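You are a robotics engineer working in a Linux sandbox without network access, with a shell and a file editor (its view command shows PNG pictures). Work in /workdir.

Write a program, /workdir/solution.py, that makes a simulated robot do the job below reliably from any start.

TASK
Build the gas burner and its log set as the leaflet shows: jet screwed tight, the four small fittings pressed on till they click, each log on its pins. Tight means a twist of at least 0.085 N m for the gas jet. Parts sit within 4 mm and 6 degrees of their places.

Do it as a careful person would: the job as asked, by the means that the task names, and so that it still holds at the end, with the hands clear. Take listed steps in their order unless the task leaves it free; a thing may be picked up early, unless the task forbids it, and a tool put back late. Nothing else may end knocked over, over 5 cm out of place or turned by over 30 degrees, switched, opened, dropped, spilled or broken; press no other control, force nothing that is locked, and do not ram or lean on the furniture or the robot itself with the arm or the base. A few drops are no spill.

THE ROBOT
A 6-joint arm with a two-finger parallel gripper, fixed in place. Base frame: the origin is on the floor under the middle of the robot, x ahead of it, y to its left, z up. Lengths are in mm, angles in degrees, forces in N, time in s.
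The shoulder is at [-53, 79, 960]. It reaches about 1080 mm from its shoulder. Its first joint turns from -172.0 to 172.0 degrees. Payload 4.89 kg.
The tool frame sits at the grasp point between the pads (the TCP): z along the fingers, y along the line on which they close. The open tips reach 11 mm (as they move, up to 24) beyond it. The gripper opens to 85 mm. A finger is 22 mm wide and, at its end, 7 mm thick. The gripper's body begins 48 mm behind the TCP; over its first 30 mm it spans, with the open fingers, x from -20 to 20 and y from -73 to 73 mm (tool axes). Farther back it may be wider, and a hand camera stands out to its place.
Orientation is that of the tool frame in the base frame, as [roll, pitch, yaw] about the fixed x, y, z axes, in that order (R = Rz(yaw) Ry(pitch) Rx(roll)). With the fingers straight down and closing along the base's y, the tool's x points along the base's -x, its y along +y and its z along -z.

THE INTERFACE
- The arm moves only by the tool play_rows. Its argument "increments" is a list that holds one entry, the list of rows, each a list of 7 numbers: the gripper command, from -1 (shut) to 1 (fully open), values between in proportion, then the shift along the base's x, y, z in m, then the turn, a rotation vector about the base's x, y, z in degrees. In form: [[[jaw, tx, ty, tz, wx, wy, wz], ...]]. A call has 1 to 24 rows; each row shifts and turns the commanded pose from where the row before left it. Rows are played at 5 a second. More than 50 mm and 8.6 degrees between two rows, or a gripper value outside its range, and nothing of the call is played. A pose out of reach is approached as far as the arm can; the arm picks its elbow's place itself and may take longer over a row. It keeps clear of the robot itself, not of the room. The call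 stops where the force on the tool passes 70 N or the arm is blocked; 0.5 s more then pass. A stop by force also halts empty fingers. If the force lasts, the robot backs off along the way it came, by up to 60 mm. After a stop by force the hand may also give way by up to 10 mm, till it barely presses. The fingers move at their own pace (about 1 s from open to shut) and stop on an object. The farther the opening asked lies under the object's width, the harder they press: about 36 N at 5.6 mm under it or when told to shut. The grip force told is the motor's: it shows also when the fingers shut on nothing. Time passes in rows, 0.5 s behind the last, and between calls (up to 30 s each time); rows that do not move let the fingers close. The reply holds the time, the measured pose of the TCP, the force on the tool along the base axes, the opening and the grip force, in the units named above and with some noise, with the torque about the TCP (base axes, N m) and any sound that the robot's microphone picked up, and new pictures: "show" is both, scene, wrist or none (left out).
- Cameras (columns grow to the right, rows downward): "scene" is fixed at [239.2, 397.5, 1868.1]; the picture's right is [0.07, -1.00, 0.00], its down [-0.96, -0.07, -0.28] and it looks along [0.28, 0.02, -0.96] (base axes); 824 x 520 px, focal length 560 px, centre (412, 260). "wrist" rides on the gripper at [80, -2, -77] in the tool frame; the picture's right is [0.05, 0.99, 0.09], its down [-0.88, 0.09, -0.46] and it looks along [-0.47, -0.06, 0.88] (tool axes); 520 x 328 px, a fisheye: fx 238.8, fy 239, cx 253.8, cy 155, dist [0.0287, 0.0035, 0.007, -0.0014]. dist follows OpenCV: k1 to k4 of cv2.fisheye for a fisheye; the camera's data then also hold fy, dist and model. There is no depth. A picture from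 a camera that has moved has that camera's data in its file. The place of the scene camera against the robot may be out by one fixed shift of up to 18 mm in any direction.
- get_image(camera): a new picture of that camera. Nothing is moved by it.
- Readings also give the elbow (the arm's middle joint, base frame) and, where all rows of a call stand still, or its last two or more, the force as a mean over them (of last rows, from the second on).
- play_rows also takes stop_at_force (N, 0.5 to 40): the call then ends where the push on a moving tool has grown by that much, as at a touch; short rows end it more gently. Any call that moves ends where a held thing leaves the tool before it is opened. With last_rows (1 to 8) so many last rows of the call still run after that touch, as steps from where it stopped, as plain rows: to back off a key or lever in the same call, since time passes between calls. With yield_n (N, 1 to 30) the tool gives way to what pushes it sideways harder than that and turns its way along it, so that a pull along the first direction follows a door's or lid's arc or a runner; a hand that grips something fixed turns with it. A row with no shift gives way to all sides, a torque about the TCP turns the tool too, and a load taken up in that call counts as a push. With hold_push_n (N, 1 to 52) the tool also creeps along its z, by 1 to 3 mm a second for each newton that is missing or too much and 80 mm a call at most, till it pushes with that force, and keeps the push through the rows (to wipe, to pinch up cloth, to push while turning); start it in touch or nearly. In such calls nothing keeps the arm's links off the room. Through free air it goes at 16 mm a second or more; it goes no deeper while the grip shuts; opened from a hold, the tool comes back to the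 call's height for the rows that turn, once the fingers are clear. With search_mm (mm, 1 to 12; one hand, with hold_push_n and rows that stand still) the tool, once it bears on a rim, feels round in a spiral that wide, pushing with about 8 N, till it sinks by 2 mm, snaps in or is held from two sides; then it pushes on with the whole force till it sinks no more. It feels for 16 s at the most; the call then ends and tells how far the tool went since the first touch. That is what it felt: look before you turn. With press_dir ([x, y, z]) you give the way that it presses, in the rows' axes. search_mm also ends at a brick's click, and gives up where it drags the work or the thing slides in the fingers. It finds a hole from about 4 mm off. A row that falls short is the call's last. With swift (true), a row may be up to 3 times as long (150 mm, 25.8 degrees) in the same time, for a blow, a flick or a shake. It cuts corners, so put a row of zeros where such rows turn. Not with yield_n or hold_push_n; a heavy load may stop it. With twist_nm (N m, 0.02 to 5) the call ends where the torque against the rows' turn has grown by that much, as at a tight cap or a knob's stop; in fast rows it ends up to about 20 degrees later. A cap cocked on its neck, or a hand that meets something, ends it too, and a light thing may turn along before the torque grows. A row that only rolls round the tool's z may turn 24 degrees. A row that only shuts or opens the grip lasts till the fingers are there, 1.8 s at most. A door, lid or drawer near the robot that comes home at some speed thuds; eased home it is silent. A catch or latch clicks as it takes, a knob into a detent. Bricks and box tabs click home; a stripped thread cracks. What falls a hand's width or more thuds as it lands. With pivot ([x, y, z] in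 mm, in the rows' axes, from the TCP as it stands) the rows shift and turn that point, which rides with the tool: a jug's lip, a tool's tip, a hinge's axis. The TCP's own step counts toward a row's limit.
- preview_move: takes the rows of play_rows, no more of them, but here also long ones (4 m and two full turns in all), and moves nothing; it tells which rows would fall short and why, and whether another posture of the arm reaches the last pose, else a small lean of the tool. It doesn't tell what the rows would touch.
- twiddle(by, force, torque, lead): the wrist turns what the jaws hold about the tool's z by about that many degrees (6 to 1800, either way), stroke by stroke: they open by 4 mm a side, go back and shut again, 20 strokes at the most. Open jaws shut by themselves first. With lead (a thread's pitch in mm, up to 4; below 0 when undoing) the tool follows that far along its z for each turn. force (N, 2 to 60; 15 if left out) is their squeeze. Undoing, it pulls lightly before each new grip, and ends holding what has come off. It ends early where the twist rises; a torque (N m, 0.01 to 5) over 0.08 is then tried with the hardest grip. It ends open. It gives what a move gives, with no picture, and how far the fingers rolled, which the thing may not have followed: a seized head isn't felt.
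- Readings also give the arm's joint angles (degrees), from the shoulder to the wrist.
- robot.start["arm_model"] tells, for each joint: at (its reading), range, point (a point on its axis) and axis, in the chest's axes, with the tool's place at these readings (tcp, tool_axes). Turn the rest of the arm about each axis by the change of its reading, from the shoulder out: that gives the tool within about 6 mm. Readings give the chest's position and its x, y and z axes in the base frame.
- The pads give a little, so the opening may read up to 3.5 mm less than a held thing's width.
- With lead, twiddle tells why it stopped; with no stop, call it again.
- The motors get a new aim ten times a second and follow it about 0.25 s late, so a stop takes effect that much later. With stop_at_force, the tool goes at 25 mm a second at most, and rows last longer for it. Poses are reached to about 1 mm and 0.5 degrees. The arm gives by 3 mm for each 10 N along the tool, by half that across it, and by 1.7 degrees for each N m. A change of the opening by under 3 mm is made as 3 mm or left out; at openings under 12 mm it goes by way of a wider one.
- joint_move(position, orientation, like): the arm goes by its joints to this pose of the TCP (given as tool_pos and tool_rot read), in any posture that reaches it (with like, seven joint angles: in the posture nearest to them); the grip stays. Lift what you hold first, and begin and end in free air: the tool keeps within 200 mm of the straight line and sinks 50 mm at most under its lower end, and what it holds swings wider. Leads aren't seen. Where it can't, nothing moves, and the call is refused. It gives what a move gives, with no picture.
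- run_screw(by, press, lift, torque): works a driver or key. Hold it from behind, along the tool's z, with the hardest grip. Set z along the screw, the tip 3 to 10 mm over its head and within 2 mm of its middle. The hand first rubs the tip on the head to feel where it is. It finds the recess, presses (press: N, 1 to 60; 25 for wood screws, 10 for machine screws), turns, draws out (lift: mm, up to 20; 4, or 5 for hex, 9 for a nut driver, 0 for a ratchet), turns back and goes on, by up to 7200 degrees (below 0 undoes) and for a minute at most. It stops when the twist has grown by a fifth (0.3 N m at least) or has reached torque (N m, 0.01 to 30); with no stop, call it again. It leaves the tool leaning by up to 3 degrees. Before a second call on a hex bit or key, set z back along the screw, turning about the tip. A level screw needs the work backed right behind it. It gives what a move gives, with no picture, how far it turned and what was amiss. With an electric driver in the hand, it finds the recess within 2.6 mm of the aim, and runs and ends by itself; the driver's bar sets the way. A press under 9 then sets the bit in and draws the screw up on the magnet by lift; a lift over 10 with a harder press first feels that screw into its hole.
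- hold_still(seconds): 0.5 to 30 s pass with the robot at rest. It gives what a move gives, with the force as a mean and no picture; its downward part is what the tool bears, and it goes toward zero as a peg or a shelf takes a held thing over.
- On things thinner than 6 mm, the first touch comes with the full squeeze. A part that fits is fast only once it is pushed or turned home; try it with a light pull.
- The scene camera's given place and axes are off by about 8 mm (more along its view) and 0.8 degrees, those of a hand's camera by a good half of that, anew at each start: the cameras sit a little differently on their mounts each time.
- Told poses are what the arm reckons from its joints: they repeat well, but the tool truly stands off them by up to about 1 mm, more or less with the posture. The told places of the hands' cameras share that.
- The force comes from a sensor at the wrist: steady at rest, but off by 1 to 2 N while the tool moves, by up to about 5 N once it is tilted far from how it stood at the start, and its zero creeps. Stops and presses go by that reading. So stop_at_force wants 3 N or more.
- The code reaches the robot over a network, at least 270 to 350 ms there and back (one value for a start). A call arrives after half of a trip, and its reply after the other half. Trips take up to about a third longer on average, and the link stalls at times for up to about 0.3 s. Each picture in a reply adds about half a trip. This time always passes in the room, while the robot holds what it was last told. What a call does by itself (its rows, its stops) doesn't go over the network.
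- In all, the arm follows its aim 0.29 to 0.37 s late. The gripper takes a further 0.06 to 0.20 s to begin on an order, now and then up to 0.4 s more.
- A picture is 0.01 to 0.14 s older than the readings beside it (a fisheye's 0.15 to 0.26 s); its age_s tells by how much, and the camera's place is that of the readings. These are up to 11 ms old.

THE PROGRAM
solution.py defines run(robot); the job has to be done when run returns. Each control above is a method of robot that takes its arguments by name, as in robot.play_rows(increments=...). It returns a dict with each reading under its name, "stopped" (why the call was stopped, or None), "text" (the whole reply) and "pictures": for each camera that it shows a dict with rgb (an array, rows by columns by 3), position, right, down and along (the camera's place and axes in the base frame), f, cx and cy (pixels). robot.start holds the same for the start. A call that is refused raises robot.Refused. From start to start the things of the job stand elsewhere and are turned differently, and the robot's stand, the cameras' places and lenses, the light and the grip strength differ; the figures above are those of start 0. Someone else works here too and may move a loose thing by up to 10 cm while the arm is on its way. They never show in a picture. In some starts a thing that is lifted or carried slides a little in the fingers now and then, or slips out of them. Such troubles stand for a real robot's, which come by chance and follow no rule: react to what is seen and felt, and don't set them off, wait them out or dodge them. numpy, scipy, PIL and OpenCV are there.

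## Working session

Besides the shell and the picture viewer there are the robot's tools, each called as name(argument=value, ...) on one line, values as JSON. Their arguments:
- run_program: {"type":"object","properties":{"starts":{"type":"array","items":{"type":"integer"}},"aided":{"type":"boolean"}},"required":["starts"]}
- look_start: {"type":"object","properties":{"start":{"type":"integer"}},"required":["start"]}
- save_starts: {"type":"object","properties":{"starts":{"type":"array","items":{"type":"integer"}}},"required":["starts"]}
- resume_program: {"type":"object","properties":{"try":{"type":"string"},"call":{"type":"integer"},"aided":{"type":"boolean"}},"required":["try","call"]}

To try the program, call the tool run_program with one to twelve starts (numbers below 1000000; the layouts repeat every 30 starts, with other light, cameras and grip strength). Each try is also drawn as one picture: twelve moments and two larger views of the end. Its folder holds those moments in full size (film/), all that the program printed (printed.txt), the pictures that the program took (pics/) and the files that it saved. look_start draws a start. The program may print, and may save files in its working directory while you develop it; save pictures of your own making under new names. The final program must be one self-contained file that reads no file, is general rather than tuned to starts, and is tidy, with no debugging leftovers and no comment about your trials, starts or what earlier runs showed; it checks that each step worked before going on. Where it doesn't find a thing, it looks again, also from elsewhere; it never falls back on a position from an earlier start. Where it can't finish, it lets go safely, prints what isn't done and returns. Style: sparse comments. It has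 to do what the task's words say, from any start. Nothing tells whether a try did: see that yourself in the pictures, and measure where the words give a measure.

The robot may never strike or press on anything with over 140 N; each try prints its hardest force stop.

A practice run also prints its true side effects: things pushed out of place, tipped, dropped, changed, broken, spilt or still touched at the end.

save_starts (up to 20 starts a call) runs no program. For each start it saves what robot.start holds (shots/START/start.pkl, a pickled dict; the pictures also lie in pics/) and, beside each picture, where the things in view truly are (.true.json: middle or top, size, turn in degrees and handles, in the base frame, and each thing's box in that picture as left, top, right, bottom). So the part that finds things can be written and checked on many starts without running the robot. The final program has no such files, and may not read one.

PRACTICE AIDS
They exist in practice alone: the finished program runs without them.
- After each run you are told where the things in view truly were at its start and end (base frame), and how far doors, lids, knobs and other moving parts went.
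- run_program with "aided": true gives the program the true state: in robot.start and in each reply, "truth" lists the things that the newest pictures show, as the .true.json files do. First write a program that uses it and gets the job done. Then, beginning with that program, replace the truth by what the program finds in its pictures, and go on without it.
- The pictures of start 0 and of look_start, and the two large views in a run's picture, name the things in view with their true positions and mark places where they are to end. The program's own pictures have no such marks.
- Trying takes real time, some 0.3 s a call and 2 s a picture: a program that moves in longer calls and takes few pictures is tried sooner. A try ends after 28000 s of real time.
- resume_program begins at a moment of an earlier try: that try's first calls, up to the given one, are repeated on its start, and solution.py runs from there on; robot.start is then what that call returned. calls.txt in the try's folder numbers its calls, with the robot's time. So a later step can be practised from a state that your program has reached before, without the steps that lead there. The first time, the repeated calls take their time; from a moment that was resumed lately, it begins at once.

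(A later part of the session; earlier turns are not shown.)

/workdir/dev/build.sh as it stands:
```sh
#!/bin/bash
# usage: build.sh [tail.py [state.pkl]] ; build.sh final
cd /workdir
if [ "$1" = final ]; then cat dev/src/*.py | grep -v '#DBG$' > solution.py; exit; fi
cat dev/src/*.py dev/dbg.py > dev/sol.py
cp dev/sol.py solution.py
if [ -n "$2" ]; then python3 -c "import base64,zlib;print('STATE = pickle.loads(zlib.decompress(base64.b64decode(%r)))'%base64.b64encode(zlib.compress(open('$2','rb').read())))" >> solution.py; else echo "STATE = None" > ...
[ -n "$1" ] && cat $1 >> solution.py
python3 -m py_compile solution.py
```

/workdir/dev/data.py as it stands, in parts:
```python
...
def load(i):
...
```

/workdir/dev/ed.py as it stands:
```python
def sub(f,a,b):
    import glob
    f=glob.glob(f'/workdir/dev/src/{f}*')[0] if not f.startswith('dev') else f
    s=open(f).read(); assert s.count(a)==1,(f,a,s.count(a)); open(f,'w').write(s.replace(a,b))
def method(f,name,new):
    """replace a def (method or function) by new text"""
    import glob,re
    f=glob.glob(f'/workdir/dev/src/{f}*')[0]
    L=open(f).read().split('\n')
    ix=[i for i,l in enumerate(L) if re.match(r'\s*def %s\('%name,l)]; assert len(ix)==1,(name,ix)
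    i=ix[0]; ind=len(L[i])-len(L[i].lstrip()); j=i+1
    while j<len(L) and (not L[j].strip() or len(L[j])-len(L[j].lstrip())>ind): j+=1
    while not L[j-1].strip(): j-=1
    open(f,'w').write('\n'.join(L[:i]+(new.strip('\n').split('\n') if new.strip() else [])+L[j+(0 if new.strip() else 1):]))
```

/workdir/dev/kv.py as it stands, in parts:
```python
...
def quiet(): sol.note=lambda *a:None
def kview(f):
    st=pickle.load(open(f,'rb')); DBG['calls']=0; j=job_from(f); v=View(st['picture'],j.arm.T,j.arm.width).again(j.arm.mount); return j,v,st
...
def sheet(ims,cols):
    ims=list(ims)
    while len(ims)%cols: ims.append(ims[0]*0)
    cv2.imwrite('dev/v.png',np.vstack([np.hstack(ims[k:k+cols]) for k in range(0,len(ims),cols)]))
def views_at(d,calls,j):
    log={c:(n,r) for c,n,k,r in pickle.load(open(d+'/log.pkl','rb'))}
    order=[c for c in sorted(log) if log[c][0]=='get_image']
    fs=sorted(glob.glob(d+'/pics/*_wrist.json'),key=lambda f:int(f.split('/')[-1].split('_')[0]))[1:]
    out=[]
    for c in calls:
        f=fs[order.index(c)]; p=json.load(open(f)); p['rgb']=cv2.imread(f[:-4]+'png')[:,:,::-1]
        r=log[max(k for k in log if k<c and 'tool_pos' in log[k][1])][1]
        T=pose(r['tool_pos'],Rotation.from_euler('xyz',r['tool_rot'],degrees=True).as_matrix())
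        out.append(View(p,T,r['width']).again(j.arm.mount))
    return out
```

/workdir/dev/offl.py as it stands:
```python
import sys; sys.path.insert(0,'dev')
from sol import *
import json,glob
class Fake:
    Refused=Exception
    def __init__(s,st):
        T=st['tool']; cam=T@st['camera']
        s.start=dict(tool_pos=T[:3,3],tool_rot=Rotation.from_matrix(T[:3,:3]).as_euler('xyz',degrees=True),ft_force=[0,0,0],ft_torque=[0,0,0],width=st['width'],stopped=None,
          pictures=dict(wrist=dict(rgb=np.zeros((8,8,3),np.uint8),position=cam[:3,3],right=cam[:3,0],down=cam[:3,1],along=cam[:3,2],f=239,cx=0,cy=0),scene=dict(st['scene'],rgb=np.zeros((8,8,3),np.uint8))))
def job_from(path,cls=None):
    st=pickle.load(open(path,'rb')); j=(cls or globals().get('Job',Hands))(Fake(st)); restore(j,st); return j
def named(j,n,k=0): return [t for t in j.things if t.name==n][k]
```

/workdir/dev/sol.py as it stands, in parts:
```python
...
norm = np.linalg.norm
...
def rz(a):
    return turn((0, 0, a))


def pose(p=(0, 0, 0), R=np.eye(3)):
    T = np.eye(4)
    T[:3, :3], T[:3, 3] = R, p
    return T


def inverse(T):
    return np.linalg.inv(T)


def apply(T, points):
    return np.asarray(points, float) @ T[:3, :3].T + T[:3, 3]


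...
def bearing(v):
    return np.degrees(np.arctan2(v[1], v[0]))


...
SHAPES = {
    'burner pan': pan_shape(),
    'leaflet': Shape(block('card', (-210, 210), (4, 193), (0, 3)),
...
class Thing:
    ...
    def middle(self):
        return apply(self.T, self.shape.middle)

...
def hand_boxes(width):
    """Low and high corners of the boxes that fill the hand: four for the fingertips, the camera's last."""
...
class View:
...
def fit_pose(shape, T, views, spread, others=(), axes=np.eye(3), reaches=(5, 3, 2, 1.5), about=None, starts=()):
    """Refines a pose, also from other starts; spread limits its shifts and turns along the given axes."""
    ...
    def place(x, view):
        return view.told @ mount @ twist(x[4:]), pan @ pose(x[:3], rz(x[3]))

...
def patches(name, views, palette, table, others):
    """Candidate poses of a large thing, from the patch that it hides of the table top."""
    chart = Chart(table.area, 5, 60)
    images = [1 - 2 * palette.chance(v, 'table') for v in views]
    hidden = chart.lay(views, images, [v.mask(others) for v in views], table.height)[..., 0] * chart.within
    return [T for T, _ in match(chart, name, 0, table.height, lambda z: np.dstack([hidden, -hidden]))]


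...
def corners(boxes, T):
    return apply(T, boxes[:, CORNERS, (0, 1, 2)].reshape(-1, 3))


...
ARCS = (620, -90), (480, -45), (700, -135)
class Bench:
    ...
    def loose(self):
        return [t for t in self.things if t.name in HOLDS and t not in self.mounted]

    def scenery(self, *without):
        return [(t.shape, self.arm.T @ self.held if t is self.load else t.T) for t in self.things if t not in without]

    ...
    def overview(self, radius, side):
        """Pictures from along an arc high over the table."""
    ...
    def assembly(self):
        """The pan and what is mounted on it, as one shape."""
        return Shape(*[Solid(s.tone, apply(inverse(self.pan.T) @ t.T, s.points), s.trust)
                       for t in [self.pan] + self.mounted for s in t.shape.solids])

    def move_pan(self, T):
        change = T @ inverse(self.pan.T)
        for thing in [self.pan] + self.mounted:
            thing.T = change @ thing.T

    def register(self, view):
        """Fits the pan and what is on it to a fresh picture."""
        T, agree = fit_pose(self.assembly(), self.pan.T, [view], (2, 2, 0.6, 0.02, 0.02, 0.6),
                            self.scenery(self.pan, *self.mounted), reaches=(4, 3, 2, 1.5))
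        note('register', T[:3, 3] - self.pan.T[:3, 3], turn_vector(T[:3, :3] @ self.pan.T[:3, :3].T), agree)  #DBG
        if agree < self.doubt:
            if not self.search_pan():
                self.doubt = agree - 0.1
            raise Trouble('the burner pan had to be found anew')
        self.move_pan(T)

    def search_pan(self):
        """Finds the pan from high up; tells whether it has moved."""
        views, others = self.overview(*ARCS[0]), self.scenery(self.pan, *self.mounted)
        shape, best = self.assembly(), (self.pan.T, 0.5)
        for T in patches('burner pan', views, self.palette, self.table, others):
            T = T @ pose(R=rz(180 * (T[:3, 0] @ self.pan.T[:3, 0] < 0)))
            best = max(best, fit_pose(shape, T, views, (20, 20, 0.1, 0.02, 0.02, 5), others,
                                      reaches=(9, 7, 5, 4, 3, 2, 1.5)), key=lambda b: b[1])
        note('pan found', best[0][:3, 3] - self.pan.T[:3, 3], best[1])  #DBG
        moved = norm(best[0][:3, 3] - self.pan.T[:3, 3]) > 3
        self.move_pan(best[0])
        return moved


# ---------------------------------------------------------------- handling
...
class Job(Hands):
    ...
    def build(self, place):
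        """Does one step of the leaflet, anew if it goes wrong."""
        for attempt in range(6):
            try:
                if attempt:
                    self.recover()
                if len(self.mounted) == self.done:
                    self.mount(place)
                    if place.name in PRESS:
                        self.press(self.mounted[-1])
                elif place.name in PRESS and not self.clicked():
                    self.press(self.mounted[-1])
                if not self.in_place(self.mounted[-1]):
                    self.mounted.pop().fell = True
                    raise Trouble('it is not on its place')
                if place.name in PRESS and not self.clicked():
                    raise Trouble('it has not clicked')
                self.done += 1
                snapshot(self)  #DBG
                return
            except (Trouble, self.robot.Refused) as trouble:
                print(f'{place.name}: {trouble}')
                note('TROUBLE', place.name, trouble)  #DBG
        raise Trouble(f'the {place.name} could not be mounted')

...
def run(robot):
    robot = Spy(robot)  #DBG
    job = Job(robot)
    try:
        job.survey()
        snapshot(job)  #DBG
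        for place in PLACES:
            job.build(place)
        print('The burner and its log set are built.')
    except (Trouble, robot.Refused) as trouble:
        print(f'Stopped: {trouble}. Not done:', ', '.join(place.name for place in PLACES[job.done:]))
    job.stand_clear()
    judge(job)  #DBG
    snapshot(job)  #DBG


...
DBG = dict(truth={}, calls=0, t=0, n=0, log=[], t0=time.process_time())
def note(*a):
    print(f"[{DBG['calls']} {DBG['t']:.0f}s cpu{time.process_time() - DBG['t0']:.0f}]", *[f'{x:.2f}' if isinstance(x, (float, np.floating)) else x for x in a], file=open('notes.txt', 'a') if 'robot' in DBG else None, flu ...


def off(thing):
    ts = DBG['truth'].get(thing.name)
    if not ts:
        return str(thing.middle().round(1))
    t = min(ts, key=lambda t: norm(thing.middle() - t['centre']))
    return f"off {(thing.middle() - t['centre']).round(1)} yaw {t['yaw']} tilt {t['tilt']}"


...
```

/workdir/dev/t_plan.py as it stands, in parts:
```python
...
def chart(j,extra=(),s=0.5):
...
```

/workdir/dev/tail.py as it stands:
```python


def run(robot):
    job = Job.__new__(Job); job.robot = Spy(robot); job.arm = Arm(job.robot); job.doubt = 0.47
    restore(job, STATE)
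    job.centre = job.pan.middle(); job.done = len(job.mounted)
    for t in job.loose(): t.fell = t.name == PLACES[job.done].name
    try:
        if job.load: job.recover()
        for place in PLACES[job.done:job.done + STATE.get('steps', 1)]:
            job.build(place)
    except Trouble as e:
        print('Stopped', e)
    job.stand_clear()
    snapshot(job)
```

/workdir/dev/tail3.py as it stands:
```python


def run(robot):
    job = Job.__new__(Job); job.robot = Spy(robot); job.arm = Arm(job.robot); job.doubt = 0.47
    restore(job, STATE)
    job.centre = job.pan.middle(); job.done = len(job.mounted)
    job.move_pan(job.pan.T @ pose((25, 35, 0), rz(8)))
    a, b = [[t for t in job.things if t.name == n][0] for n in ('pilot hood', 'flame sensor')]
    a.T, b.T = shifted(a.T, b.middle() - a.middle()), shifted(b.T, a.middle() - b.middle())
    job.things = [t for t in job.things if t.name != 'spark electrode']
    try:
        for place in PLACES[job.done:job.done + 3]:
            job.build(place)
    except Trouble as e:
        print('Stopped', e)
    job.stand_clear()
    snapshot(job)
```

```bash
cd /workdir && ls runs/046_start105/ | grep "^k01[01]"; ls runs/046_start105/pics | head -6; cat > dev/t.py <<'E'
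from kv import *
quiet()
d='runs/046_start105'
j,v,st=kview(d+'/k0105_measure.pkl')
log=[c for c,n,k,r in pickle.load(open(d+'/log.pkl','rb')) if n=='get_image']
vs=views_at(d,[c for c in log if 86<c<=100],j)
others=j.scenery(j.pan,*j.mounted,j.load); shape=j.assembly()
for T in patches('burner pan',vs,j.palette,j.table,others):
    T = T @ pose(R=rz(180 * (T[:3, 0] @ j.pan.T[:3, 0] < 0)))
    T2,a=fit_pose(shape, T, vs, (20, 20, 0.1, 0.02, 0.02, 5), others, reaches=(9, 7, 5, 4, 3, 2, 1.5))
    print(off(Thing('burner pan',T)),bearing(T[:3,0]),off(Thing('burner pan',T2)),a)
sheet([cv2.resize(v.rgb[:,:,::-1],None,fx=.7,fy=.7) for v in vs],4)
E
python3 dev/t.py
```

```text
k0105_measure.pkl
k0119_spot4.pkl
083_wrist.json
083_wrist.png
086_wrist.json
086_wrist.png
089_wrist.json
089_wrist.png
off [-0.9 -0.6 -0.7] yaw -106.0 tilt 0 -105.00000000000001 off [-0.9 -0.7 -0.7] yaw -106.0 tilt 0 0.4907161803713528
off [-15.9 -55.6  -0.7] yaw -106.0 tilt 0 -105.00000000000001 off [-16.8 -57.2  -0.7] yaw -106.0 tilt 0 0.22422680412371135
off [14.1 54.4 -0.7] yaw -106.0 tilt 0 -105.00000000000001 off [11.2 42.7 -0.7] yaw -106.0 tilt 0 0.25170068027210885
```

View /workdir/dev/v.png

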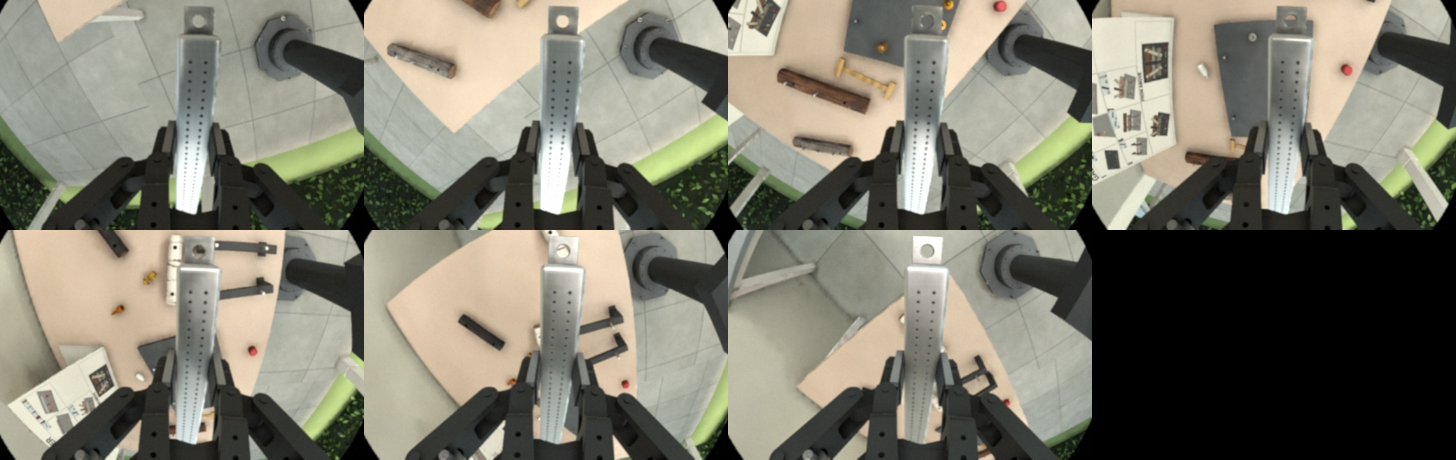

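```bash
cd /workdir && cat > /tmp/e.py <<'E'
import sys; sys.path.insert(0,'/workdir/dev')
from ed import *
sub('07',"self.doubt = agree - 0.1","self.doubt = max(0.25, agree - 0.1)")
method('07','search_pan','''
    def search_pan(self):
        """Finds the pan from high up; tells whether it has moved."""
        views, others = self.overview(*ARCS[0]), self.scenery(self.pan, self.load, *self.mounted)
        shape, fits = self.assembly(), []
        for T in self.pan.T, *patches('burner pan', views, self.palette, self.table, others):
            T = T @ pose(R=rz(180 * (T[:3, 0] @ self.pan.T[:3, 0] < 0)))
            fits.append(fit_pose(shape, T, views, (20, 20, 0.1, 0.02, 0.02, 5), others, reaches=(9, 7, 5, 4, 3, 2)))
        T = max(fits, key=lambda f: f[1])[0]
        note('pan found', T[:3, 3] - self.pan.T[:3, 3], [f[1] for f in fits])  #DBG
        moved = norm(T[:3, 3] - self.pan.T[:3, 3]) > 3
        self.move_pan(T)
        return moved
''')
E
python3 /tmp/e.py; dev/build.sh dev/tail3.py runs/038_start105/s0065.pkl
```

```text
(no output)
```

resume_program(try="038_start105", call=65, aided=true)

```text
start 105: the program ran to its end; ended at 666 s after 189 calls; force stops 0; side effects: none; picture: runs/047_start105/film.png
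truly, at the start (base frame, mm): burner bar middle [813.0, 68.0, 764.0], turned -24.0 degrees; grate bar middle [484.0, -315.0, 788.0], turned -113.0 degrees; grate bar middle [438.0, -393.0, 788.0], turned -123.0 degrees; oak log middle [942.0, 85.0, 773.0], turned -19.0 degrees; ash log middle [1004.0, 298.0, 773.0], turned -2.0 degrees; birch log middle [358.0, -540.0, 761.0], turned -114.0 degrees; charred log middle [638.0, -587.0, 761.0], turned 89.0 degrees; birch log middle [572.0, -419.0, 761.0], turned -129.0 degrees; gas jet middle [709.0, -366.0, 758.0], turned -4.0 degrees; pilot hood middle [627.0, -438.0, 758.0], turned -174.0 degrees; spark electrode middle [848.0, -221.0, 757.0], turned 97.0 degrees; flame sensor middle [750.0, -426.0, 756.0], turned -4.0 degrees; igniter button middle [513.0, -131.0, 759.0], turned 40.0 degrees
truly, at the end (base frame, mm): burner bar middle [730.0, -139.0, 794.0], turned -106.0 degrees; grate bar middle [484.0, -315.0, 788.0], turned -113.0 degrees; grate bar middle [438.0, -393.0, 788.0], turned -123.0 degrees; oak log middle [942.0, 85.0, 773.0], turned -19.0 degrees; ash log middle [1004.0, 298.0, 773.0], turned -2.0 degrees; birch log middle [358.0, -540.0, 761.0], turned -114.0 degrees; charred log middle [638.0, -587.0, 761.0], turned 89.0 degrees; birch log middle [572.0, -419.0, 761.0], turned -129.0 degrees; pilot hood middle [652.0, -32.0, 787.0], turned 91.0 degrees; spark electrode middle [640.0, -75.0, 789.0], turned -100.0 degrees; flame sensor middle [750.0, -426.0, 756.0], turned -4.0 degrees; igniter button middle [513.0, -131.0, 759.0], turned 40.0 degrees; burner pan middle [713.0, -137.0, 774.0], turned -106.0 degrees; wooden rest middle [816.0, 56.0, 753.0], turned -116.0 degrees
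burner bar: the burner pan had to be found anew
```

```bash
cd /workdir && dev/sum.sh 047; grep "pan found\|spot\|check" runs/047*/notes.txt | cut -c1-190 | head -30
```

```text
== 047_start105 (reg@85 0.06)
   [100 burner bar the burner pan had to be found anew] bu (spot@145 0.29) pi sp
[73 258s cpu2] spot burner bar 0.97 off [-1.7  0.4 -0.7] yaw -24.0 tilt 0
[100 318s cpu5] pan found [-26.87  33.65  -0.1 ] [np.float64(0.1391304347826087), np.float64(0.4973544973544973), np.float64(0.23076923076923078), np.float64(0.264945652173913)]
[122 381s cpu7] spot burner bar 0.97 off [-1.6 -0.4 -0.9] yaw -24.0 tilt 0
[143 426s cpu8] check burner bar [-0.55 -0.63  0.32] [ 0.   -0.23  0.11] 0.80 off [-0.5 -0.2 -0.8] yaw -106.0 tilt 0
[145 430s cpu8] spot pilot hood 0.29 off [109.    8.2   8.3] yaw -174.0 tilt 89
[153 454s cpu8] spot pilot hood 0.70 off [-0.5 -0.6 -1.1] yaw -174.0 tilt 89
[155 458s cpu9] spot pilot hood 0.71 off [-0.2 -0.4 -1.1] yaw -174.0 tilt 89
[197 543s cpu10] check pilot hood [-0.06  0.26  0.37] [ 0.16 -0.03  0.01] 0.88 off [-0.1  0.2 -1.1] yaw 91.0 tilt 0
[214 584s cpu12] spot spark electrode 1.01 off [-0.5 -0.1 -0.3] yaw 97.0 tilt 90
[253 662s cpu15] check spark electrode [-0.05  0.28  0.17] [ 0.33 -0.3   0.03] 0.98 off [-0.3 -1.1 -1. ] yaw -100.0 tilt 0
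```

```bash
cd /workdir && grep -h "tightened" runs/0[34]*/printed.txt | awk '{print $5}' | sort -n | tr '\n' ' '; echo; cat runs/0[34]*/notes.txt | grep -o "'heard': [^}]*" | sed 's/[0-9.]\+/N/g' | sort | uniq -c | sort -rn | head -12; grep -l crack runs/*/notes.txt runs/*/printed.txt; grep -h twiddle runs/038_start10[2-5]/notes.txt | cut -c1-330; grep -h twist runs/038_start105/notes.txt
```

```text
0.21 0.21 0.21 0.22 0.23 0.23 0.23 0.24 0.25 0.25 0.25 0.26 0.26 0.26 0.27 0.27 0.28 0.28 0.28 0.30 0.31 0.31 0.33 0.35 0.36 0.39 0.44 
    217 'heard': 'snap'
      1 'heard': 'thud, thud'
[65 221s cpu27]    > twiddle  {'fingers rolled': 1050.0, 'strokes': 7} [0.2, 0.1, -0.5] 28.10
[66 242s cpu27]    > twiddle the twist at the wrist rose to the torque asked for {'fingers rolled': 10.0, 'strokes': 2} [-0.3, -0.6, 0.1] 28.10
[47 186s cpu24]    > twiddle  {'fingers rolled': 1050.0, 'strokes': 7} [0.0, -0.4, 0.2] 28.00
[48 207s cpu24]    > twiddle the twist at the wrist rose to the torque asked for {'fingers rolled': 18.0, 'strokes': 2} [-0.1, -0.1, -0.2] 28.00
[48 180s cpu25]    > twiddle  {'fingers rolled': 1040.0, 'strokes': 7} [-0.2, 0.0, 0.5] 28.10
[49 201s cpu25]    > twiddle the twist at the wrist rose to the torque asked for {'fingers rolled': 19.0, 'strokes': 2} [0.0, 0.6, 0.3] 28.10
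[58 198s cpu24]    > twiddle  {'fingers rolled': 930.0, 'strokes': 6} [0.2, 0.2, -0.3] 28.00
[59 223s cpu24]    > twiddle the twist at the wrist rose to the torque asked for {'fingers rolled': 126.0, 'strokes': 3} [0.1, 0.3, -0.2] 28.40
[59 223s cpu24]    > twiddle the twist at the wrist rose to the torque asked for {'fingers rolled': 126.0, 'strokes': 3} [0.1, 0.3, -0.2] 28.40
[61 227s cpu24] twist 0.35
```

```bash
cd /workdir && cat > dev/t.py <<'E'
import pickle,glob,numpy as np
for d in sorted(glob.glob('runs/03[68]_*')):
    L=pickle.load(open(d+'/log.pkl','rb'))
    k=max(i for i,l in enumerate(L) if l[1]=='twiddle')
    print(d[-8:],[l[3]['ft_torque'][2] for l in L[k:k+8] if 'ft_torque' in l[3]], L[k+1][3]['ft_force'], L[k+1][3]['width'])
E
python3 dev/t.py; awk 'length>120{print FILENAME": "FNR": "length}' dev/src/*.py | while read f n l; do sed -n "${n%:}p" ${f%:} | grep -v '#DBG$'; done
```

```text
_start52 [-0.01, -0.03, 0.12, 0.13, 0.1, 0.11, 0.1, 0.11] [-0.4, -0.3, 0.2] 18.0
_start54 [0.01, 0.01, 0.15, 0.14, 0.22, 0.01, -0.01, 0.02] [-1.5, -0.7, 0.1] 17.9
_start61 [-0.01, 0.04, 0.3, 0.0, -0.02, 0.02, -0.03] [0.8, -0.3, -0.2] 18.1
_start62 [0.04, 0.03, 0.14, 0.18, 0.16, 0.18, 0.14, 0.18] [-0.2, 0.0, -0.6] 17.9
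_start63 [0.01, -0.02, 0.13, 0.13, 0.12, 0.16, 0.13, 0.14] [-0.1, -0.7, 0.0] 18.0
_start65 [0.0, 0.01, 0.14, 0.14, 0.12, 0.13, 0.14, 0.14] [-0.8, -0.3, -0.1] 17.8
_start66 [-0.01, -0.04, 0.12, 0.11, 0.14, 0.13, 0.14, 0.16] [0.0, 0.4, 0.3] 18.1
_start67 [0.01, 0.0, 0.13, 0.13, 0.14, 0.14, 0.14, 0.13] [0.5, -0.2, 0.6] 18.1
_start68 [-0.01, -0.02, 0.13, 0.14, 0.15, 0.15, 0.15, 0.12] [-0.5, -0.2, 0.4] 17.9
_start69 [0.02, 0.01, 0.12, 0.14, 0.16, 0.18, 0.28, 0.01] [0.4, -0.3, -0.6] 17.9
_start71 [-0.01, 0.0, 0.11, 0.15, 0.14, 0.15, 0.24, 0.0] [-0.7, 0.1, 1.0] 18.1
_start88 [0.01, 0.01, 0.16, 0.18, 0.16, 0.17, 0.22, 0.02] [-1.0, 0.3, 0.3] 18.0
start100 [0.0, 0.0, 0.12, 0.11, 0.13, 0.15, 0.13, 0.13] [0.0, -0.6, 0.1] 17.9
start102 [-0.02, -0.01, 0.12, 0.11, 0.12, 0.14, 0.12, 0.12] [-0.4, -0.6, 0.0] 17.9
start103 [0.01, 0.01, 0.14, 0.14, 0.16, 0.17, 0.15, 0.17] [-0.6, 0.3, 0.2] 18.0
start104 [0.0, -0.02, 0.12, 0.12, 0.14, 0.14, 0.13, 0.14] [-0.2, 0.5, 0.3] 18.0
start105 [0.0, 0.08, 0.35, 0.0, -0.01, -0.02, -0.06] [-0.1, 0.3, -0.2] 18.0
start106 [0.0, 0.01, 0.12, 0.12, 0.14, 0.26, 0.01, -0.01] [0.2, 0.0, 0.1] 18.1
start107 [0.0, 0.01, 0.13, 0.14, 0.13, 0.27, 0.01, 0.0] [0.0, 0.2, 0.0] 18.0
start108 [0.0, 0.03, 0.1, 0.13, 0.11, 0.18, 0.26, -0.02] [0.0, -0.3, -0.1] 18.0
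start109 [0.0, -0.02, 0.13, 0.14, 0.13, 0.13, 0.14, 0.19] [-0.3, 0.2, -0.1] 18.0
start110 [-0.02, 0.15, 0.42, -0.01, -0.02, 0.01, -0.01] [0.1, -0.2, 0.0] 18.5
_start90 [-0.01, -0.03, 0.13, 0.12, 0.13, 0.13, 0.07, 0.16] [0.0, 0.2, 0.5] 18.2
_start94 [0.0, 0.0, 0.13, 0.13, 0.13, 0.16, 0.25, 0.01] [0.0, -0.9, 0.1] 17.8
            view.chances = {name: np.float16(own / (0.9 * own + 0.1 * kit + table + 0.5)) for name, own in kinds.items()}
            contact = contact - T[:3, 2] * (2.5 + corners(hand_boxes(round(hold.width))[:2], inverse(T) @ grasp)[:, 2].min())
            outline = cv2.convexHull(np.int32((apply(other.T, other.shape.points)[:, :2] - chart.xy[0, 0]) / chart.step))
        thing = min((t for t in self.loose() if t.name == place.name), key=lambda t: norm(t.middle() - self.pan.middle()))
```

```bash
cd /workdir && cat > /tmp/e.py <<'E'
import sys; sys.path.insert(0,'/workdir/dev')
from ed import *
sub('04',"""{name: np.float16(own / (0.9 * own + 0.1 * kit + table + 0.5)) for name, own in kinds.items()}""","""{name: np.float16(own / (0.9 * own + 0.1 * kit + table + 0.5))
                            for name, own in kinds.items()}""")
sub('06',"""            contact = contact - T[:3, 2] * (2.5 + corners(hand_boxes(round(hold.width))[:2], inverse(T) @ grasp)[:, 2].min())
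""","""            tips = corners(hand_boxes(round(hold.width))[:2], inverse(T) @ grasp)
            contact = contact - T[:3, 2] * (2.5 + tips[:, 2].min())
""")
sub('08',"""            outline = cv2.convexHull(np.int32((apply(other.T, other.shape.points)[:, :2] - chart.xy[0, 0]) / chart.step))
            cv2.fillConvexPoly(free, outline, 0)
""","""            cells = (apply(other.T, other.shape.points)[:, :2] - chart.xy[0, 0]) / chart.step
            cv2.fillConvexPoly(free, cv2.convexHull(np.int32(cells)), 0)
""")
sub('09',"""        thing = min((t for t in self.loose() if t.name == place.name), key=lambda t: norm(t.middle() - self.pan.middle()))
""","""        thing = min((t for t in self.loose() if t.name == place.name),
                    key=lambda t: norm(t.middle() - self.pan.middle()))
""")
sub('09',"except (Trouble, self.robot.Refused) as trouble:","except (Trouble, ValueError, self.robot.Refused) as trouble:")
sub('09',"except (Trouble, robot.Refused) as trouble:","except Exception as trouble:")
E
python3 /tmp/e.py; dev/build.sh; cp -r dev/src dev/bak/6
```

```text
(no output)
```

run_program(starts=[151,153,156,158,161,164,167,170,172,175,177,179], aided=true)

```text
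start 151: the program ran to its end; ended at 1227 s after 515 calls; force stops 0; side effects: none; picture: runs/048_start151/film.png
truly, at the start (base frame, mm): burner bar middle [346.0, 677.0, 758.0], turned 65.0 degrees; grate bar middle [615.0, 312.0, 782.0], turned 75.0 degrees; grate bar middle [787.0, 270.0, 782.0], turned -78.0 degrees; oak log middle [353.0, 847.0, 767.0], turned 57.0 degrees; ash log middle [208.0, 892.0, 767.0], turned -166.0 degrees; birch log middle [846.0, 178.0, 755.0], turned -150.0 degrees; charred log middle [806.0, 479.0, 755.0], turned 167.0 degrees; birch log middle [943.0, 589.0, 755.0], turned 132.0 degrees; gas jet middle [683.0, 708.0, 752.0], turned 42.0 degrees; pilot hood middle [501.0, 388.0, 752.0], turned 146.0 degrees; spark electrode middle [469.0, 437.0, 751.0], turned 59.0 degrees; flame sensor middle [845.0, 364.0, 750.0], turned -1.0 degrees; igniter button middle [738.0, 445.0, 753.0], turned -125.0 degrees; burner pan middle [571.0, 602.0, 768.0], turned -32.0 degrees; wooden rest middle [355.0, 661.0, 747.0], turned -27.0 degrees
truly, at the end (base frame, mm): burner bar middle [578.0, 619.0, 788.0], turned -32.0 degrees; grate bar middle [512.0, 659.0, 798.0], turned 148.0 degrees; grate bar middle [649.0, 575.0, 798.0], turned -31.0 degrees; oak log middle [604.0, 655.0, 839.0], turned 148.0 degrees; ash log middle [557.0, 579.0, 839.0], turned 149.0 degrees; birch log middle [648.0, 576.0, 861.0], turned -147.0 degrees; charred log middle [580.0, 617.0, 861.0], turned 58.0 degrees; birch log middle [513.0, 658.0, 861.0], turned -96.0 degrees; pilot hood middle [453.0, 573.0, 781.0], turned -179.0 degrees; spark electrode middle [492.0, 549.0, 783.0], turned -91.0 degrees; flame sensor middle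 [530.0, 526.0, 785.0], turned -61.0 degrees; igniter button middle [620.0, 471.0, 773.0], turned -83.0 degrees; burner pan middle [571.0, 602.0, 768.0], turned -31.0 degrees; wooden rest middle [355.0, 661.0, 747.0], turned -27.0 degrees; leaflet middle [746.0, 864.0, 875.0], turned -34.0 degrees
gas jet: tightened with 0.36 N m
The burner and its log set are built.

start 153: the program ran to its end; ended at 1162 s after 536 calls; force stops 0; side effects: none; picture: runs/048_start153/film.png
truly, at the start (base frame, mm): 
truly, at the end (base frame, mm): 
gas jet: tightened with 0.35 N m
flame sensor: the part slipped out of the fingers
The burner and its log set are built.

start 156: the program ran to its end; ended at 1170 s after 544 calls; force stops 0; side effects: none; picture: runs/048_start156/film.png
truly, at the start (base frame, mm): burner bar middle [338.0, 650.0, 748.0], turned 48.0 degrees; grate bar middle [895.0, 381.0, 772.0], turned 71.0 degrees; grate bar middle [724.0, 294.0, 772.0], turned -118.0 degrees; oak log middle [334.0, 790.0, 757.0], turned 59.0 degrees; ash log middle [181.0, 862.0, 757.0], turned -104.0 degrees; birch log middle [923.0, 232.0, 745.0], turned 168.0 degrees; charred log middle [709.0, 199.0, 745.0], turned -13.0 degrees; birch log middle [743.0, 503.0, 745.0], turned -127.0 degrees; gas jet middle [594.0, 671.0, 742.0], turned -38.0 degrees; pilot hood middle [609.0, 315.0, 742.0], turned 151.0 degrees; spark electrode middle [579.0, 269.0, 741.0], turned 74.0 degrees; flame sensor middle [491.0, 290.0, 740.0], turned -85.0 degrees; igniter button middle [818.0, 160.0, 743.0], turned 97.0 degrees; wooden rest middle [346.0, 670.0, 737.0], turned -41.0 degrees
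truly, at the end (base frame, mm): burner bar middle [518.0, 547.0, 778.0], turned -39.0 degrees; grate bar middle [583.0, 496.0, 788.0], turned 141.0 degrees; grate bar middle [457.0, 596.0, 788.0], turned -39.0 degrees; oak log middle [548.0, 582.0, 829.0], turned -39.0 degrees; ash log middle [492.0, 511.0, 829.0], turned 142.0 degrees; birch log middle [582.0, 497.0, 851.0], turned 26.0 degrees; charred log middle [521.0, 546.0, 851.0], turned 51.0 degrees; birch log middle [458.0, 596.0, 851.0], turned 77.0 degrees; pilot hood middle [389.0, 517.0, 771.0], turned 173.0 degrees; spark electrode middle [424.0, 489.0, 773.0], turned -38.0 degrees; flame sensor middle [459.0, 461.0, 775.0], turned -61.0 degrees; igniter button middle [541.0, 396.0, 763.0], turned 117.0 degrees; burner pan middle [509.0, 532.0, 758.0], turned -39.0 degrees; wooden rest middle [346.0, 670.0, 737.0], turned -41.0 degrees; leaflet middle [750.0, 797.0, 865.0], turned -41.0 degrees
gas jet: tightened with 0.30 N m
grate bar: the part slipped out of the fingers
The burner and its log set are built.

start 158: the program ran to its end; ended at 1335 s after 597 calls; force stops 0; side effects: none; picture: runs/048_start158/film.png
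truly, at the start (base frame, mm): burner bar middle [147.0, 673.0, 754.0], turned 67.0 degrees; grate bar middle [526.0, 389.0, 777.0], turned -44.0 degrees; grate bar middle [638.0, 177.0, 777.0], turned 67.0 degrees; oak log middle [165.0, 870.0, 763.0], turned 49.0 degrees; ash log middle [26.0, 947.0, 763.0], turned -123.0 degrees; birch log middle [683.0, 288.0, 750.0], turned -69.0 degrees; charred log middle [642.0, 462.0, 750.0], turned -40.0 degrees; birch log middle [738.0, 539.0, 750.0], turned -179.0 degrees; gas jet middle [475.0, 470.0, 748.0], turned -128.0 degrees; pilot hood middle [383.0, 368.0, 747.0], turned 169.0 degrees; spark electrode middle [527.0, 628.0, 747.0], turned -169.0 degrees; flame sensor middle [549.0, 310.0, 746.0], turned 150.0 degrees; igniter button middle [419.0, 778.0, 749.0], turned -123.0 degrees; burner pan middle [341.0, 594.0, 763.0], turned -38.0 degrees; wooden rest middle [151.0, 703.0, 742.0], turned -39.0 degrees
truly, at the end (base frame, mm): burner bar middle [350.0, 609.0, 784.0], turned -38.0 degrees; grate bar middle [289.0, 656.0, 793.0], turned -37.0 degrees; grate bar middle [416.0, 559.0, 793.0], turned -38.0 degrees; oak log middle [380.0, 644.0, 835.0], turned 142.0 degrees; ash log middle [325.0, 571.0, 835.0], turned -38.0 degrees; birch log middle [415.0, 559.0, 856.0], turned -153.0 degrees; charred log middle [352.0, 608.0, 856.0], turned -128.0 degrees; birch log middle [289.0, 656.0, 856.0], turned -103.0 degrees; pilot hood middle [221.0, 577.0, 777.0], turned 157.0 degrees; spark electrode middle [257.0, 549.0, 779.0], turned -36.0 degrees; flame sensor middle [293.0, 522.0, 781.0], turned -85.0 degrees; igniter button middle [376.0, 458.0, 769.0], turned 172.0 degrees; burner pan middle [341.0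, 594.0, 763.0], turned -38.0 degrees; wooden rest middle [151.0, 703.0, 742.0], turned -39.0 degrees; leaflet middle [529.0, 889.0, 871.0], turned -36.0 degrees
gas jet: tightened with 0.35 N m
charred log: the part slipped out of the fingers
The burner and its log set are built.

start 161: the program ran to its end; ended at 1126 s after 487 calls; force stops 0; side effects: none; picture: runs/048_start161/film.png
truly, at the start (base frame, mm): burner bar middle [566.0, 397.0, 746.0], turned 29.0 degrees; grate bar middle [700.0, -93.0, 770.0], turned -60.0 degrees; grate bar middle [672.0, -183.0, 770.0], turned -53.0 degrees; oak log middle [598.0, 635.0, 756.0], turned -149.0 degrees; ash log middle [562.0, 505.0, 756.0], turned 28.0 degrees; birch log middle [998.0, -45.0, 743.0], turned -104.0 degrees; charred log middle [679.0, -309.0, 743.0], turned -44.0 degrees; birch log middle [849.0, -181.0, 743.0], turned -50.0 degrees; gas jet middle [795.0, 16.0, 741.0], turned 29.0 degrees; pilot hood middle [969.0, 118.0, 740.0], turned 106.0 degrees; spark electrode middle [678.0, -15.0, 740.0], turned 82.0 degrees; flame sensor middle [848.0, 105.0, 738.0], turned -37.0 degrees; igniter button middle [829.0, -9.0, 742.0], turned 117.0 degrees; wooden rest middle [597.0, 413.0, 735.0], turned -60.0 degrees
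truly, at the end (base frame, mm): burner bar middle [664.0, 184.0, 776.0], turned -127.0 degrees; grate bar middle [711.0, 246.0, 786.0], turned 53.0 degrees; grate bar middle [615.0, 118.0, 786.0], turned -127.0 degrees; oak log middle [699.0, 155.0, 828.0], turned -127.0 degrees; ash log middle [627.0, 210.0, 828.0], turned 53.0 degrees; birch log middle [710.0, 245.0, 849.0], turned -12.0 degrees; charred log middle [663.0, 182.0, 849.0], turned -37.0 degrees; birch log middle [615.0, 119.0, 849.0], turned 118.0 degrees; pilot hood middle [631.0, 312.0, 769.0], turned 22.0 degrees; spark electrode middle [604.0, 276.0, 771.0], turned 129.0 degrees; flame sensor middle [577.0, 240.0, 773.0], turned 143.0 degrees; igniter button middle [513.0, 157.0, 762.0], turned -102.0 degrees; burner pan middle [649.0, 192.0, 756.0], turned -127.0 degrees; wooden rest middle [597.0, 413.0, 735.0], turned -60.0 degrees; leaflet middle [940.0, 393.0, 864.0], turned -72.0 degrees
gas jet: tightened with 0.21 N m
The burner and its log set are built.

start 164: the program ran to its end; ended at 1021 s after 461 calls; force stops 0; side effects: none; picture: runs/048_start164/film.png
truly, at the start (base frame, mm): burner bar middle [365.0, 673.0, 752.0], turned 44.0 degrees; grate bar middle [849.0, 483.0, 778.0], turned 22.0 degrees; grate bar middle [586.0, 253.0, 778.0], turned 11.0 degrees; oak log middle [162.0, 841.0, 764.0], turned 35.0 degrees; ash log middle [222.0, 719.0, 764.0], turned 57.0 degrees; birch log middle [700.0, 218.0, 751.0], turned 35.0 degrees; charred log middle [828.0, 187.0, 751.0], turned -150.0 degrees; birch log middle [787.0, 364.0, 751.0], turned -50.0 degrees; gas jet middle [594.0, 678.0, 749.0], turned -93.0 degrees; pilot hood middle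 [719.0, 447.0, 748.0], turned 105.0 degrees; spark electrode middle [655.0, 348.0, 748.0], turned 101.0 degrees; flame sensor middle [378.0, 438.0, 746.0], turned -77.0 degrees; igniter button middle [701.0, 519.0, 750.0], turned -31.0 degrees; burner pan middle [486.0, 533.0, 764.0], turned -47.0 degrees
truly, at the end (base frame, mm): burner bar middle [497.0, 547.0, 784.0], turned -47.0 degrees; grate bar middle [554.0, 487.0, 794.0], turned 133.0 degrees; grate bar middle [444.0, 603.0, 794.0], turned 133.0 degrees; oak log middle [532.0, 576.0, 836.0], turned -47.0 degrees; ash log middle [466.0, 514.0, 836.0], turned 133.0 degrees; birch log middle [553.0, 487.0, 857.0], turned -161.0 degrees; charred log middle [500.0, 545.0, 857.0], turned -137.0 degrees; birch log middle [446.0, 603.0, 857.0], turned -112.0 degrees; pilot hood middle [365.0, 536.0, 777.0], turned 161.0 degrees; spark electrode middle [396.0, 503.0, 779.0], turned -41.0 degrees; flame sensor middle [427.0, 470.0, 781.0], turned -72.0 degrees; igniter button middle [499.0, 394.0, 770.0], turned 134.0 degrees; burner pan middle [486.0, 533.0, 764.0], turned -47.0 degrees; wooden rest middle [340.0, 729.0, 743.0], turned -20.0 degrees; leaflet middle [729.0, 787.0, 872.0], turned -51.0 degrees
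gas jet: tightened with 0.29 N m
The burner and its log set are built.

start 167: the program ran to its end; ended at 1136 s after 484 calls; force stops 0; side effects: none; picture: runs/048_start167/film.png
truly, at the start (base frame, mm): burner bar middle [301.0, 605.0, 749.0], turned 69.0 degrees; grate bar middle [637.0, 267.0, 773.0], turned -34.0 degrees; grate bar middle [736.0, 278.0, 773.0], turned 138.0 degrees; oak log middle [170.0, 732.0, 758.0], turned -146.0 degrees; ash log middle [210.0, 580.0, 758.0], turned -118.0 degrees; birch log middle [858.0, 520.0, 746.0], turned -19.0 degrees; charred log middle [787.0, 90.0, 746.0], turned 134.0 degrees; birch log middle [864.0, 254.0, 746.0], turned 119.0 degrees; gas jet middle [742.0, 525.0, 743.0], turned 74.0 degrees; pilot hood middle [570.0, 284.0, 743.0], turned -50.0 degrees; spark electrode middle [599.0, 614.0, 742.0], turned 52.0 degrees; flame sensor middle [686.0, 414.0, 741.0], turned 9.0 degrees; igniter button middle [521.0, 279.0, 744.0], turned -105.0 degrees; wooden rest middle [302.0, 591.0, 738.0], turned -37.0 degrees
truly, at the end (base frame, mm): burner bar middle [492.0, 503.0, 779.0], turned -36.0 degrees; grate bar middle [430.0, 550.0, 789.0], turned -37.0 degrees; grate bar middle [558.0, 454.0, 789.0], turned -37.0 degrees; oak log middle [521.0, 539.0, 830.0], turned 144.0 degrees; ash log middle [467.0, 466.0, 830.0], turned 144.0 degrees; birch log middle [430.0, 548.0, 852.0], turned -101.0 degrees; charred log middle [494.0, 502.0, 852.0], turned -126.0 degrees; birch log middle [557.0, 455.0, 852.0], turned 28.0 degrees; pilot hood middle [364.0, 468.0, 772.0], turned 156.0 degrees; spark electrode middle [400.0, 442.0, 774.0], turned -96.0 degrees; flame sensor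 middle [436.0, 415.0, 776.0], turned -112.0 degrees; igniter button middle [520.0, 352.0, 765.0], turned 114.0 degrees; burner pan middle [483.0, 487.0, 759.0], turned -37.0 degrees; wooden rest middle [302.0, 591.0, 738.0], turned -37.0 degrees; leaflet middle [595.0, 823.0, 867.0], turned -46.0 degrees
gas jet: tightened with 0.31 N m
charred log: the part slipped out of the fingers
The burner and its log set are built.

start 170: the program ran to its end; ended at 1255 s after 541 calls; force stops 0; side effects: none; picture: runs/048_start170/film.png
truly, at the start (base frame, mm): burner bar middle [351.0, 685.0, 761.0], turned 48.0 degrees; grate bar middle [646.0, 249.0, 784.0], turned 54.0 degrees; grate bar middle [293.0, 875.0, 784.0], turned -16.0 degrees; oak log middle [306.0, 732.0, 770.0], turned 44.0 degrees; ash log middle [763.0, 376.0, 770.0], turned 49.0 degrees; birch log middle [787.0, 152.0, 757.0], turned -7.0 degrees; charred log middle [968.0, 304.0, 757.0], turned -160.0 degrees; birch log middle [720.0, 592.0, 757.0], turned 132.0 degrees; gas jet middle [888.0, 408.0, 755.0], turned -10.0 degrees; pilot hood middle [387.0, 460.0, 754.0], turned -98.0 degrees; spark electrode middle [830.0, 279.0, 754.0], turned -45.0 degrees; flame sensor middle [993.0, 482.0, 753.0], turned 115.0 degrees; igniter button middle [661.0, 338.0, 756.0], turned 137.0 degrees
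truly, at the end (base frame, mm): burner bar middle [531.0, 559.0, 791.0], turned -45.0 degrees; grate bar middle [478.0, 614.0, 800.0], turned 135.0 degrees; grate bar middle [590.0, 500.0, 800.0], turned -45.0 degrees; oak log middle [566.0, 589.0, 842.0], turned 135.0 degrees; ash log middle [502.0, 526.0, 842.0], turned -45.0 degrees; birch log middle [590.0, 501.0, 863.0], turned 20.0 degrees; charred log middle [533.0, 558.0, 863.0], turned 44.0 degrees; birch log middle [478.0, 614.0, 863.0], turned -110.0 degrees; pilot hood middle [400.0, 544.0, 784.0], turned 148.0 degrees; spark electrode middle [432.0, 512.0, 786.0], turned -45.0 degrees; flame sensor middle [463.0, 480.0, 788.0], turned -60.0 degrees; igniter button middle [537.0, 406.0, 776.0], turned 78.0 degrees; burner pan middle [521.0, 545.0, 770.0], turned -45.0 degrees; wooden rest middle [347.0, 681.0, 749.0], turned -45.0 degrees; leaflet middle [727.0, 843.0, 878.0], turned -43.0 degrees
gas jet: tightened with 0.34 N m
The burner and its log set are built.

start 172: the program ran to its end; ended at 1032 s after 462 calls; force stops 0; side effects: none; picture: runs/048_start172/film.png
truly, at the start (base frame, mm): burner bar middle [417.0, 608.0, 756.0], turned 35.0 degrees; grate bar middle [577.0, 205.0, 780.0], turned -32.0 degrees; grate bar middle [647.0, 124.0, 780.0], turned -48.0 degrees; oak log middle [316.0, 808.0, 765.0], turned 50.0 degrees; ash log middle [436.0, 737.0, 765.0], turned 23.0 degrees; birch log middle [825.0, 230.0, 753.0], turned 131.0 degrees; charred log middle [734.0, 1.0, 753.0], turned -152.0 degrees; birch log middle [933.0, 278.0, 753.0], turned 2.0 degrees; gas jet middle [764.0, 401.0, 750.0], turned -33.0 degrees; pilot hood middle [687.0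, 295.0, 749.0], turned 10.0 degrees; spark electrode middle [371.0, 408.0, 749.0], turned -49.0 degrees; flame sensor middle [665.0, 557.0, 748.0], turned 12.0 degrees; igniter button middle [753.0, 512.0, 751.0], turned -105.0 degrees; burner pan middle [556.0, 451.0, 766.0], turned -57.0 degrees
truly, at the end (base frame, mm): burner bar middle [570.0, 463.0, 786.0], turned -57.0 degrees; grate bar middle [527.0, 528.0, 796.0], turned 123.0 degrees; grate bar middle [614.0, 393.0, 796.0], turned -57.0 degrees; oak log middle [608.0, 485.0, 837.0], turned 123.0 degrees; ash log middle [532.0, 436.0, 837.0], turned 123.0 degrees; birch log middle [527.0, 526.0, 859.0], turned -122.0 degrees; charred log middle [570.0, 460.0, 859.0], turned -147.0 degrees; birch log middle [614.0, 394.0, 859.0], turned 8.0 degrees; pilot hood middle [437.0, 475.0, 779.0], turned 149.0 degrees; spark electrode middle [462.0, 437.0, 781.0], turned -72.0 degrees; flame sensor middle [486.0, 399.0, 783.0], turned -102.0 degrees; igniter button middle [543.0, 311.0, 771.0], turned -117.0 degrees; burner pan middle [556.0, 451.0, 766.0], turned -57.0 degrees; wooden rest middle [406.0, 608.0, 745.0], turned -51.0 degrees; leaflet middle [874.0, 565.0, 873.0], turned -59.0 degrees
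gas jet: tightened with 0.32 N m
The burner and its log set are built.

start 175: the program ran to its end; ended at 1091 s after 493 calls; force stops 0; side effects: none; picture: runs/048_start175/film.png
truly, at the start (base frame, mm): burner bar middle [397.0, 752.0, 750.0], turned -135.0 degrees; grate bar middle [632.0, 297.0, 774.0], turned -37.0 degrees; grate bar middle [676.0, 220.0, 774.0], turned -52.0 degrees; oak log middle [216.0, 954.0, 759.0], turned -105.0 degrees; ash log middle [357.0, 803.0, 759.0], turned -135.0 degrees; birch log middle [724.0, 153.0, 747.0], turned 25.0 degrees; charred log middle [799.0, 95.0, 747.0], turned -112.0 degrees; birch log middle [880.0, 392.0, 747.0], turned 116.0 degrees; gas jet middle [529.0, 304.0, 744.0], turned 64.0 degrees; pilot hood middle [500.0, 354.0, 744.0], turned -45.0 degrees; spark electrode middle [689.0, 432.0, 743.0], turned -161.0 degrees; flame sensor middle [659.0, 635.0, 742.0], turned -142.0 degrees; igniter button middle [407.0, 486.0, 745.0], turned -114.0 degrees; burner pan middle [544.0, 552.0, 760.0], turned -50.0 degrees
truly, at the end (base frame, mm): burner bar middle [555.0, 565.0, 780.0], turned -50.0 degrees; grate bar middle [505.0, 624.0, 790.0], turned -50.0 degrees; grate bar middle [609.0, 502.0, 790.0], turned -50.0 degrees; oak log middle [591.0, 592.0, 831.0], turned 130.0 degrees; ash log middle [522.0, 534.0, 831.0], turned 130.0 degrees; birch log middle [608.0, 502.0, 853.0], turned -165.0 degrees; charred log middle [557.0, 563.0, 853.0], turned -140.0 degrees; birch log middle [506.0, 624.0, 853.0], turned -115.0 degrees; pilot hood middle [422.0, 561.0, 773.0], turned 160.0 degrees; spark electrode middle [451.0, 527.0, 775.0], turned -46.0 degrees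; flame sensor middle [481.0, 492.0, 777.0], turned -95.0 degrees; igniter button middle [548.0, 412.0, 765.0], turned 154.0 degrees; burner pan middle [543.0, 552.0, 760.0], turned -50.0 degrees; wooden rest middle [368.0, 697.0, 739.0], turned -43.0 degrees; leaflet middle [752.0, 796.0, 868.0], turned -58.0 degrees
gas jet: tightened with 0.28 N m
The burner and its log set are built.

start 177: the program ran to its end; ended at 1555 s after 763 calls; force stops 0; side effects: none; picture: runs/048_start177/film.png
truly, at the start (base frame, mm): burner bar middle [239.0, 804.0, 757.0], turned 67.0 degrees; grate bar middle [619.0, 598.0, 781.0], turned 140.0 degrees; grate bar middle [684.0, 460.0, 781.0], turned -48.0 degrees; oak log middle [75.0, 910.0, 767.0], turned 56.0 degrees; ash log middle [134.0, 848.0, 767.0], turned 44.0 degrees; birch log middle [804.0, 609.0, 754.0], turned 136.0 degrees; charred log middle [716.0, 399.0, 754.0], turned 36.0 degrees; birch log middle [758.0, 563.0, 754.0], turned 149.0 degrees; gas jet middle [801.0, 459.0, 752.0], turned -81.0 degrees; pilot hood middle [834.0, 325.0, 751.0], turned -64.0 degrees; spark electrode middle [876.0, 498.0, 751.0], turned 178.0 degrees; flame sensor middle [712.0, 681.0, 749.0], turned 154.0 degrees; igniter button middle [585.0, 406.0, 753.0], turned -179.0 degrees; wooden rest middle [258.0, 847.0, 746.0], turned -26.0 degrees
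truly, at the end (base frame, mm): burner bar middle [451.0, 709.0, 787.0], turned -32.0 degrees; grate bar middle [385.0, 750.0, 797.0], turned 148.0 degrees; grate bar middle [521.0, 666.0, 797.0], turned -32.0 degrees; oak log middle [477.0, 746.0, 839.0], turned 148.0 degrees; ash log middle [429.0, 669.0, 839.0], turned 148.0 degrees; birch log middle [519.0, 666.0, 860.0], turned -147.0 degrees; charred log middle [453.0, 707.0, 860.0], turned 58.0 degrees; birch log middle [386.0, 749.0, 860.0], turned -97.0 degrees; pilot hood middle [326.0, 665.0, 780.0], turned 179.0 degrees; spark electrode middle [364.0, 641.0, 782.0], turned -63.0 degrees; flame sensor middle [402.0, 617.0, 784.0], turned -46.0 degrees; igniter button middle [491.0, 561.0, 773.0], turned 154.0 degrees; burner pan middle [444.0, 693.0, 767.0], turned -32.0 degrees; wooden rest middle [258.0, 847.0, 746.0], turned -26.0 degrees; leaflet middle [596.0, 958.0, 875.0], turned -24.0 degrees
gas jet: the gas jet does not go onto its place
gas jet: tightened with 0.31 N m
pilot hood: the pilot hood does not go onto its place
birch log: the part slipped out of the fingers
The burner and its log set are built.

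start 179: the program ran to its end; ended at 1045 s after 445 calls; force stops 0; side effects: none; picture: runs/048_start179/film.png
truly, at the start (base frame, mm): burner bar middle [217.0, 710.0, 759.0], turned 41.0 degrees; grate bar middle [527.0, 282.0, 783.0], turned -100.0 degrees; grate bar middle [628.0, 390.0, 783.0], turned 22.0 degrees; oak log middle [22.0, 857.0, 768.0], turned 53.0 degrees; ash log middle [120.0, 790.0, 768.0], turned -126.0 degrees; birch log middle [814.0, 218.0, 756.0], turned -100.0 degrees; charred log middle [799.0, 485.0, 756.0], turned 96.0 degrees; birch log middle [558.0, 642.0, 756.0], turned 123.0 degrees; gas jet middle [304.0, 444.0, 753.0], turned -25.0 degrees; pilot hood middle [647.0, 543.0, 753.0], turned -15.0 degrees; spark electrode middle [689.0, 255.0, 752.0], turned -88.0 degrees; flame sensor middle [735.0, 333.0, 751.0], turned 110.0 degrees; igniter button middle [329.0, 399.0, 754.0], turned -49.0 degrees; wooden rest middle [261.0, 756.0, 748.0], turned -55.0 degrees; burner pan middle [401.0, 573.0, 769.0], turned -42.0 degrees
truly, at the end (base frame, mm): burner bar middle [410.0, 587.0, 789.0], turned -42.0 degrees; grate bar middle [473.0, 533.0, 799.0], turned 138.0 degrees; grate bar middle [353.0, 639.0, 799.0], turned 138.0 degrees; oak log middle [443.0, 620.0, 840.0], turned 138.0 degrees; ash log middle [383.0, 553.0, 840.0], turned -42.0 degrees; birch log middle [472.0, 534.0, 862.0], turned 23.0 degrees; charred log middle [412.0, 586.0, 862.0], turned -132.0 degrees; birch log middle [354.0, 638.0, 862.0], turned 73.0 degrees; pilot hood middle [280.0, 565.0, 782.0], turned 174.0 degrees; spark electrode middle [314.0, 535.0, 784.0], turned -46.0 degrees; flame sensor middle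 [347.0, 505.0, 786.0], turned -87.0 degrees; igniter button middle [426.0, 435.0, 774.0], turned -120.0 degrees; burner pan middle [401.0, 573.0, 769.0], turned -42.0 degrees; wooden rest middle [261.0, 756.0, 748.0], turned -55.0 degrees; leaflet middle [646.0, 826.0, 877.0], turned -40.0 degrees
gas jet: tightened with 0.26 N m
The burner and its log set are built.
```

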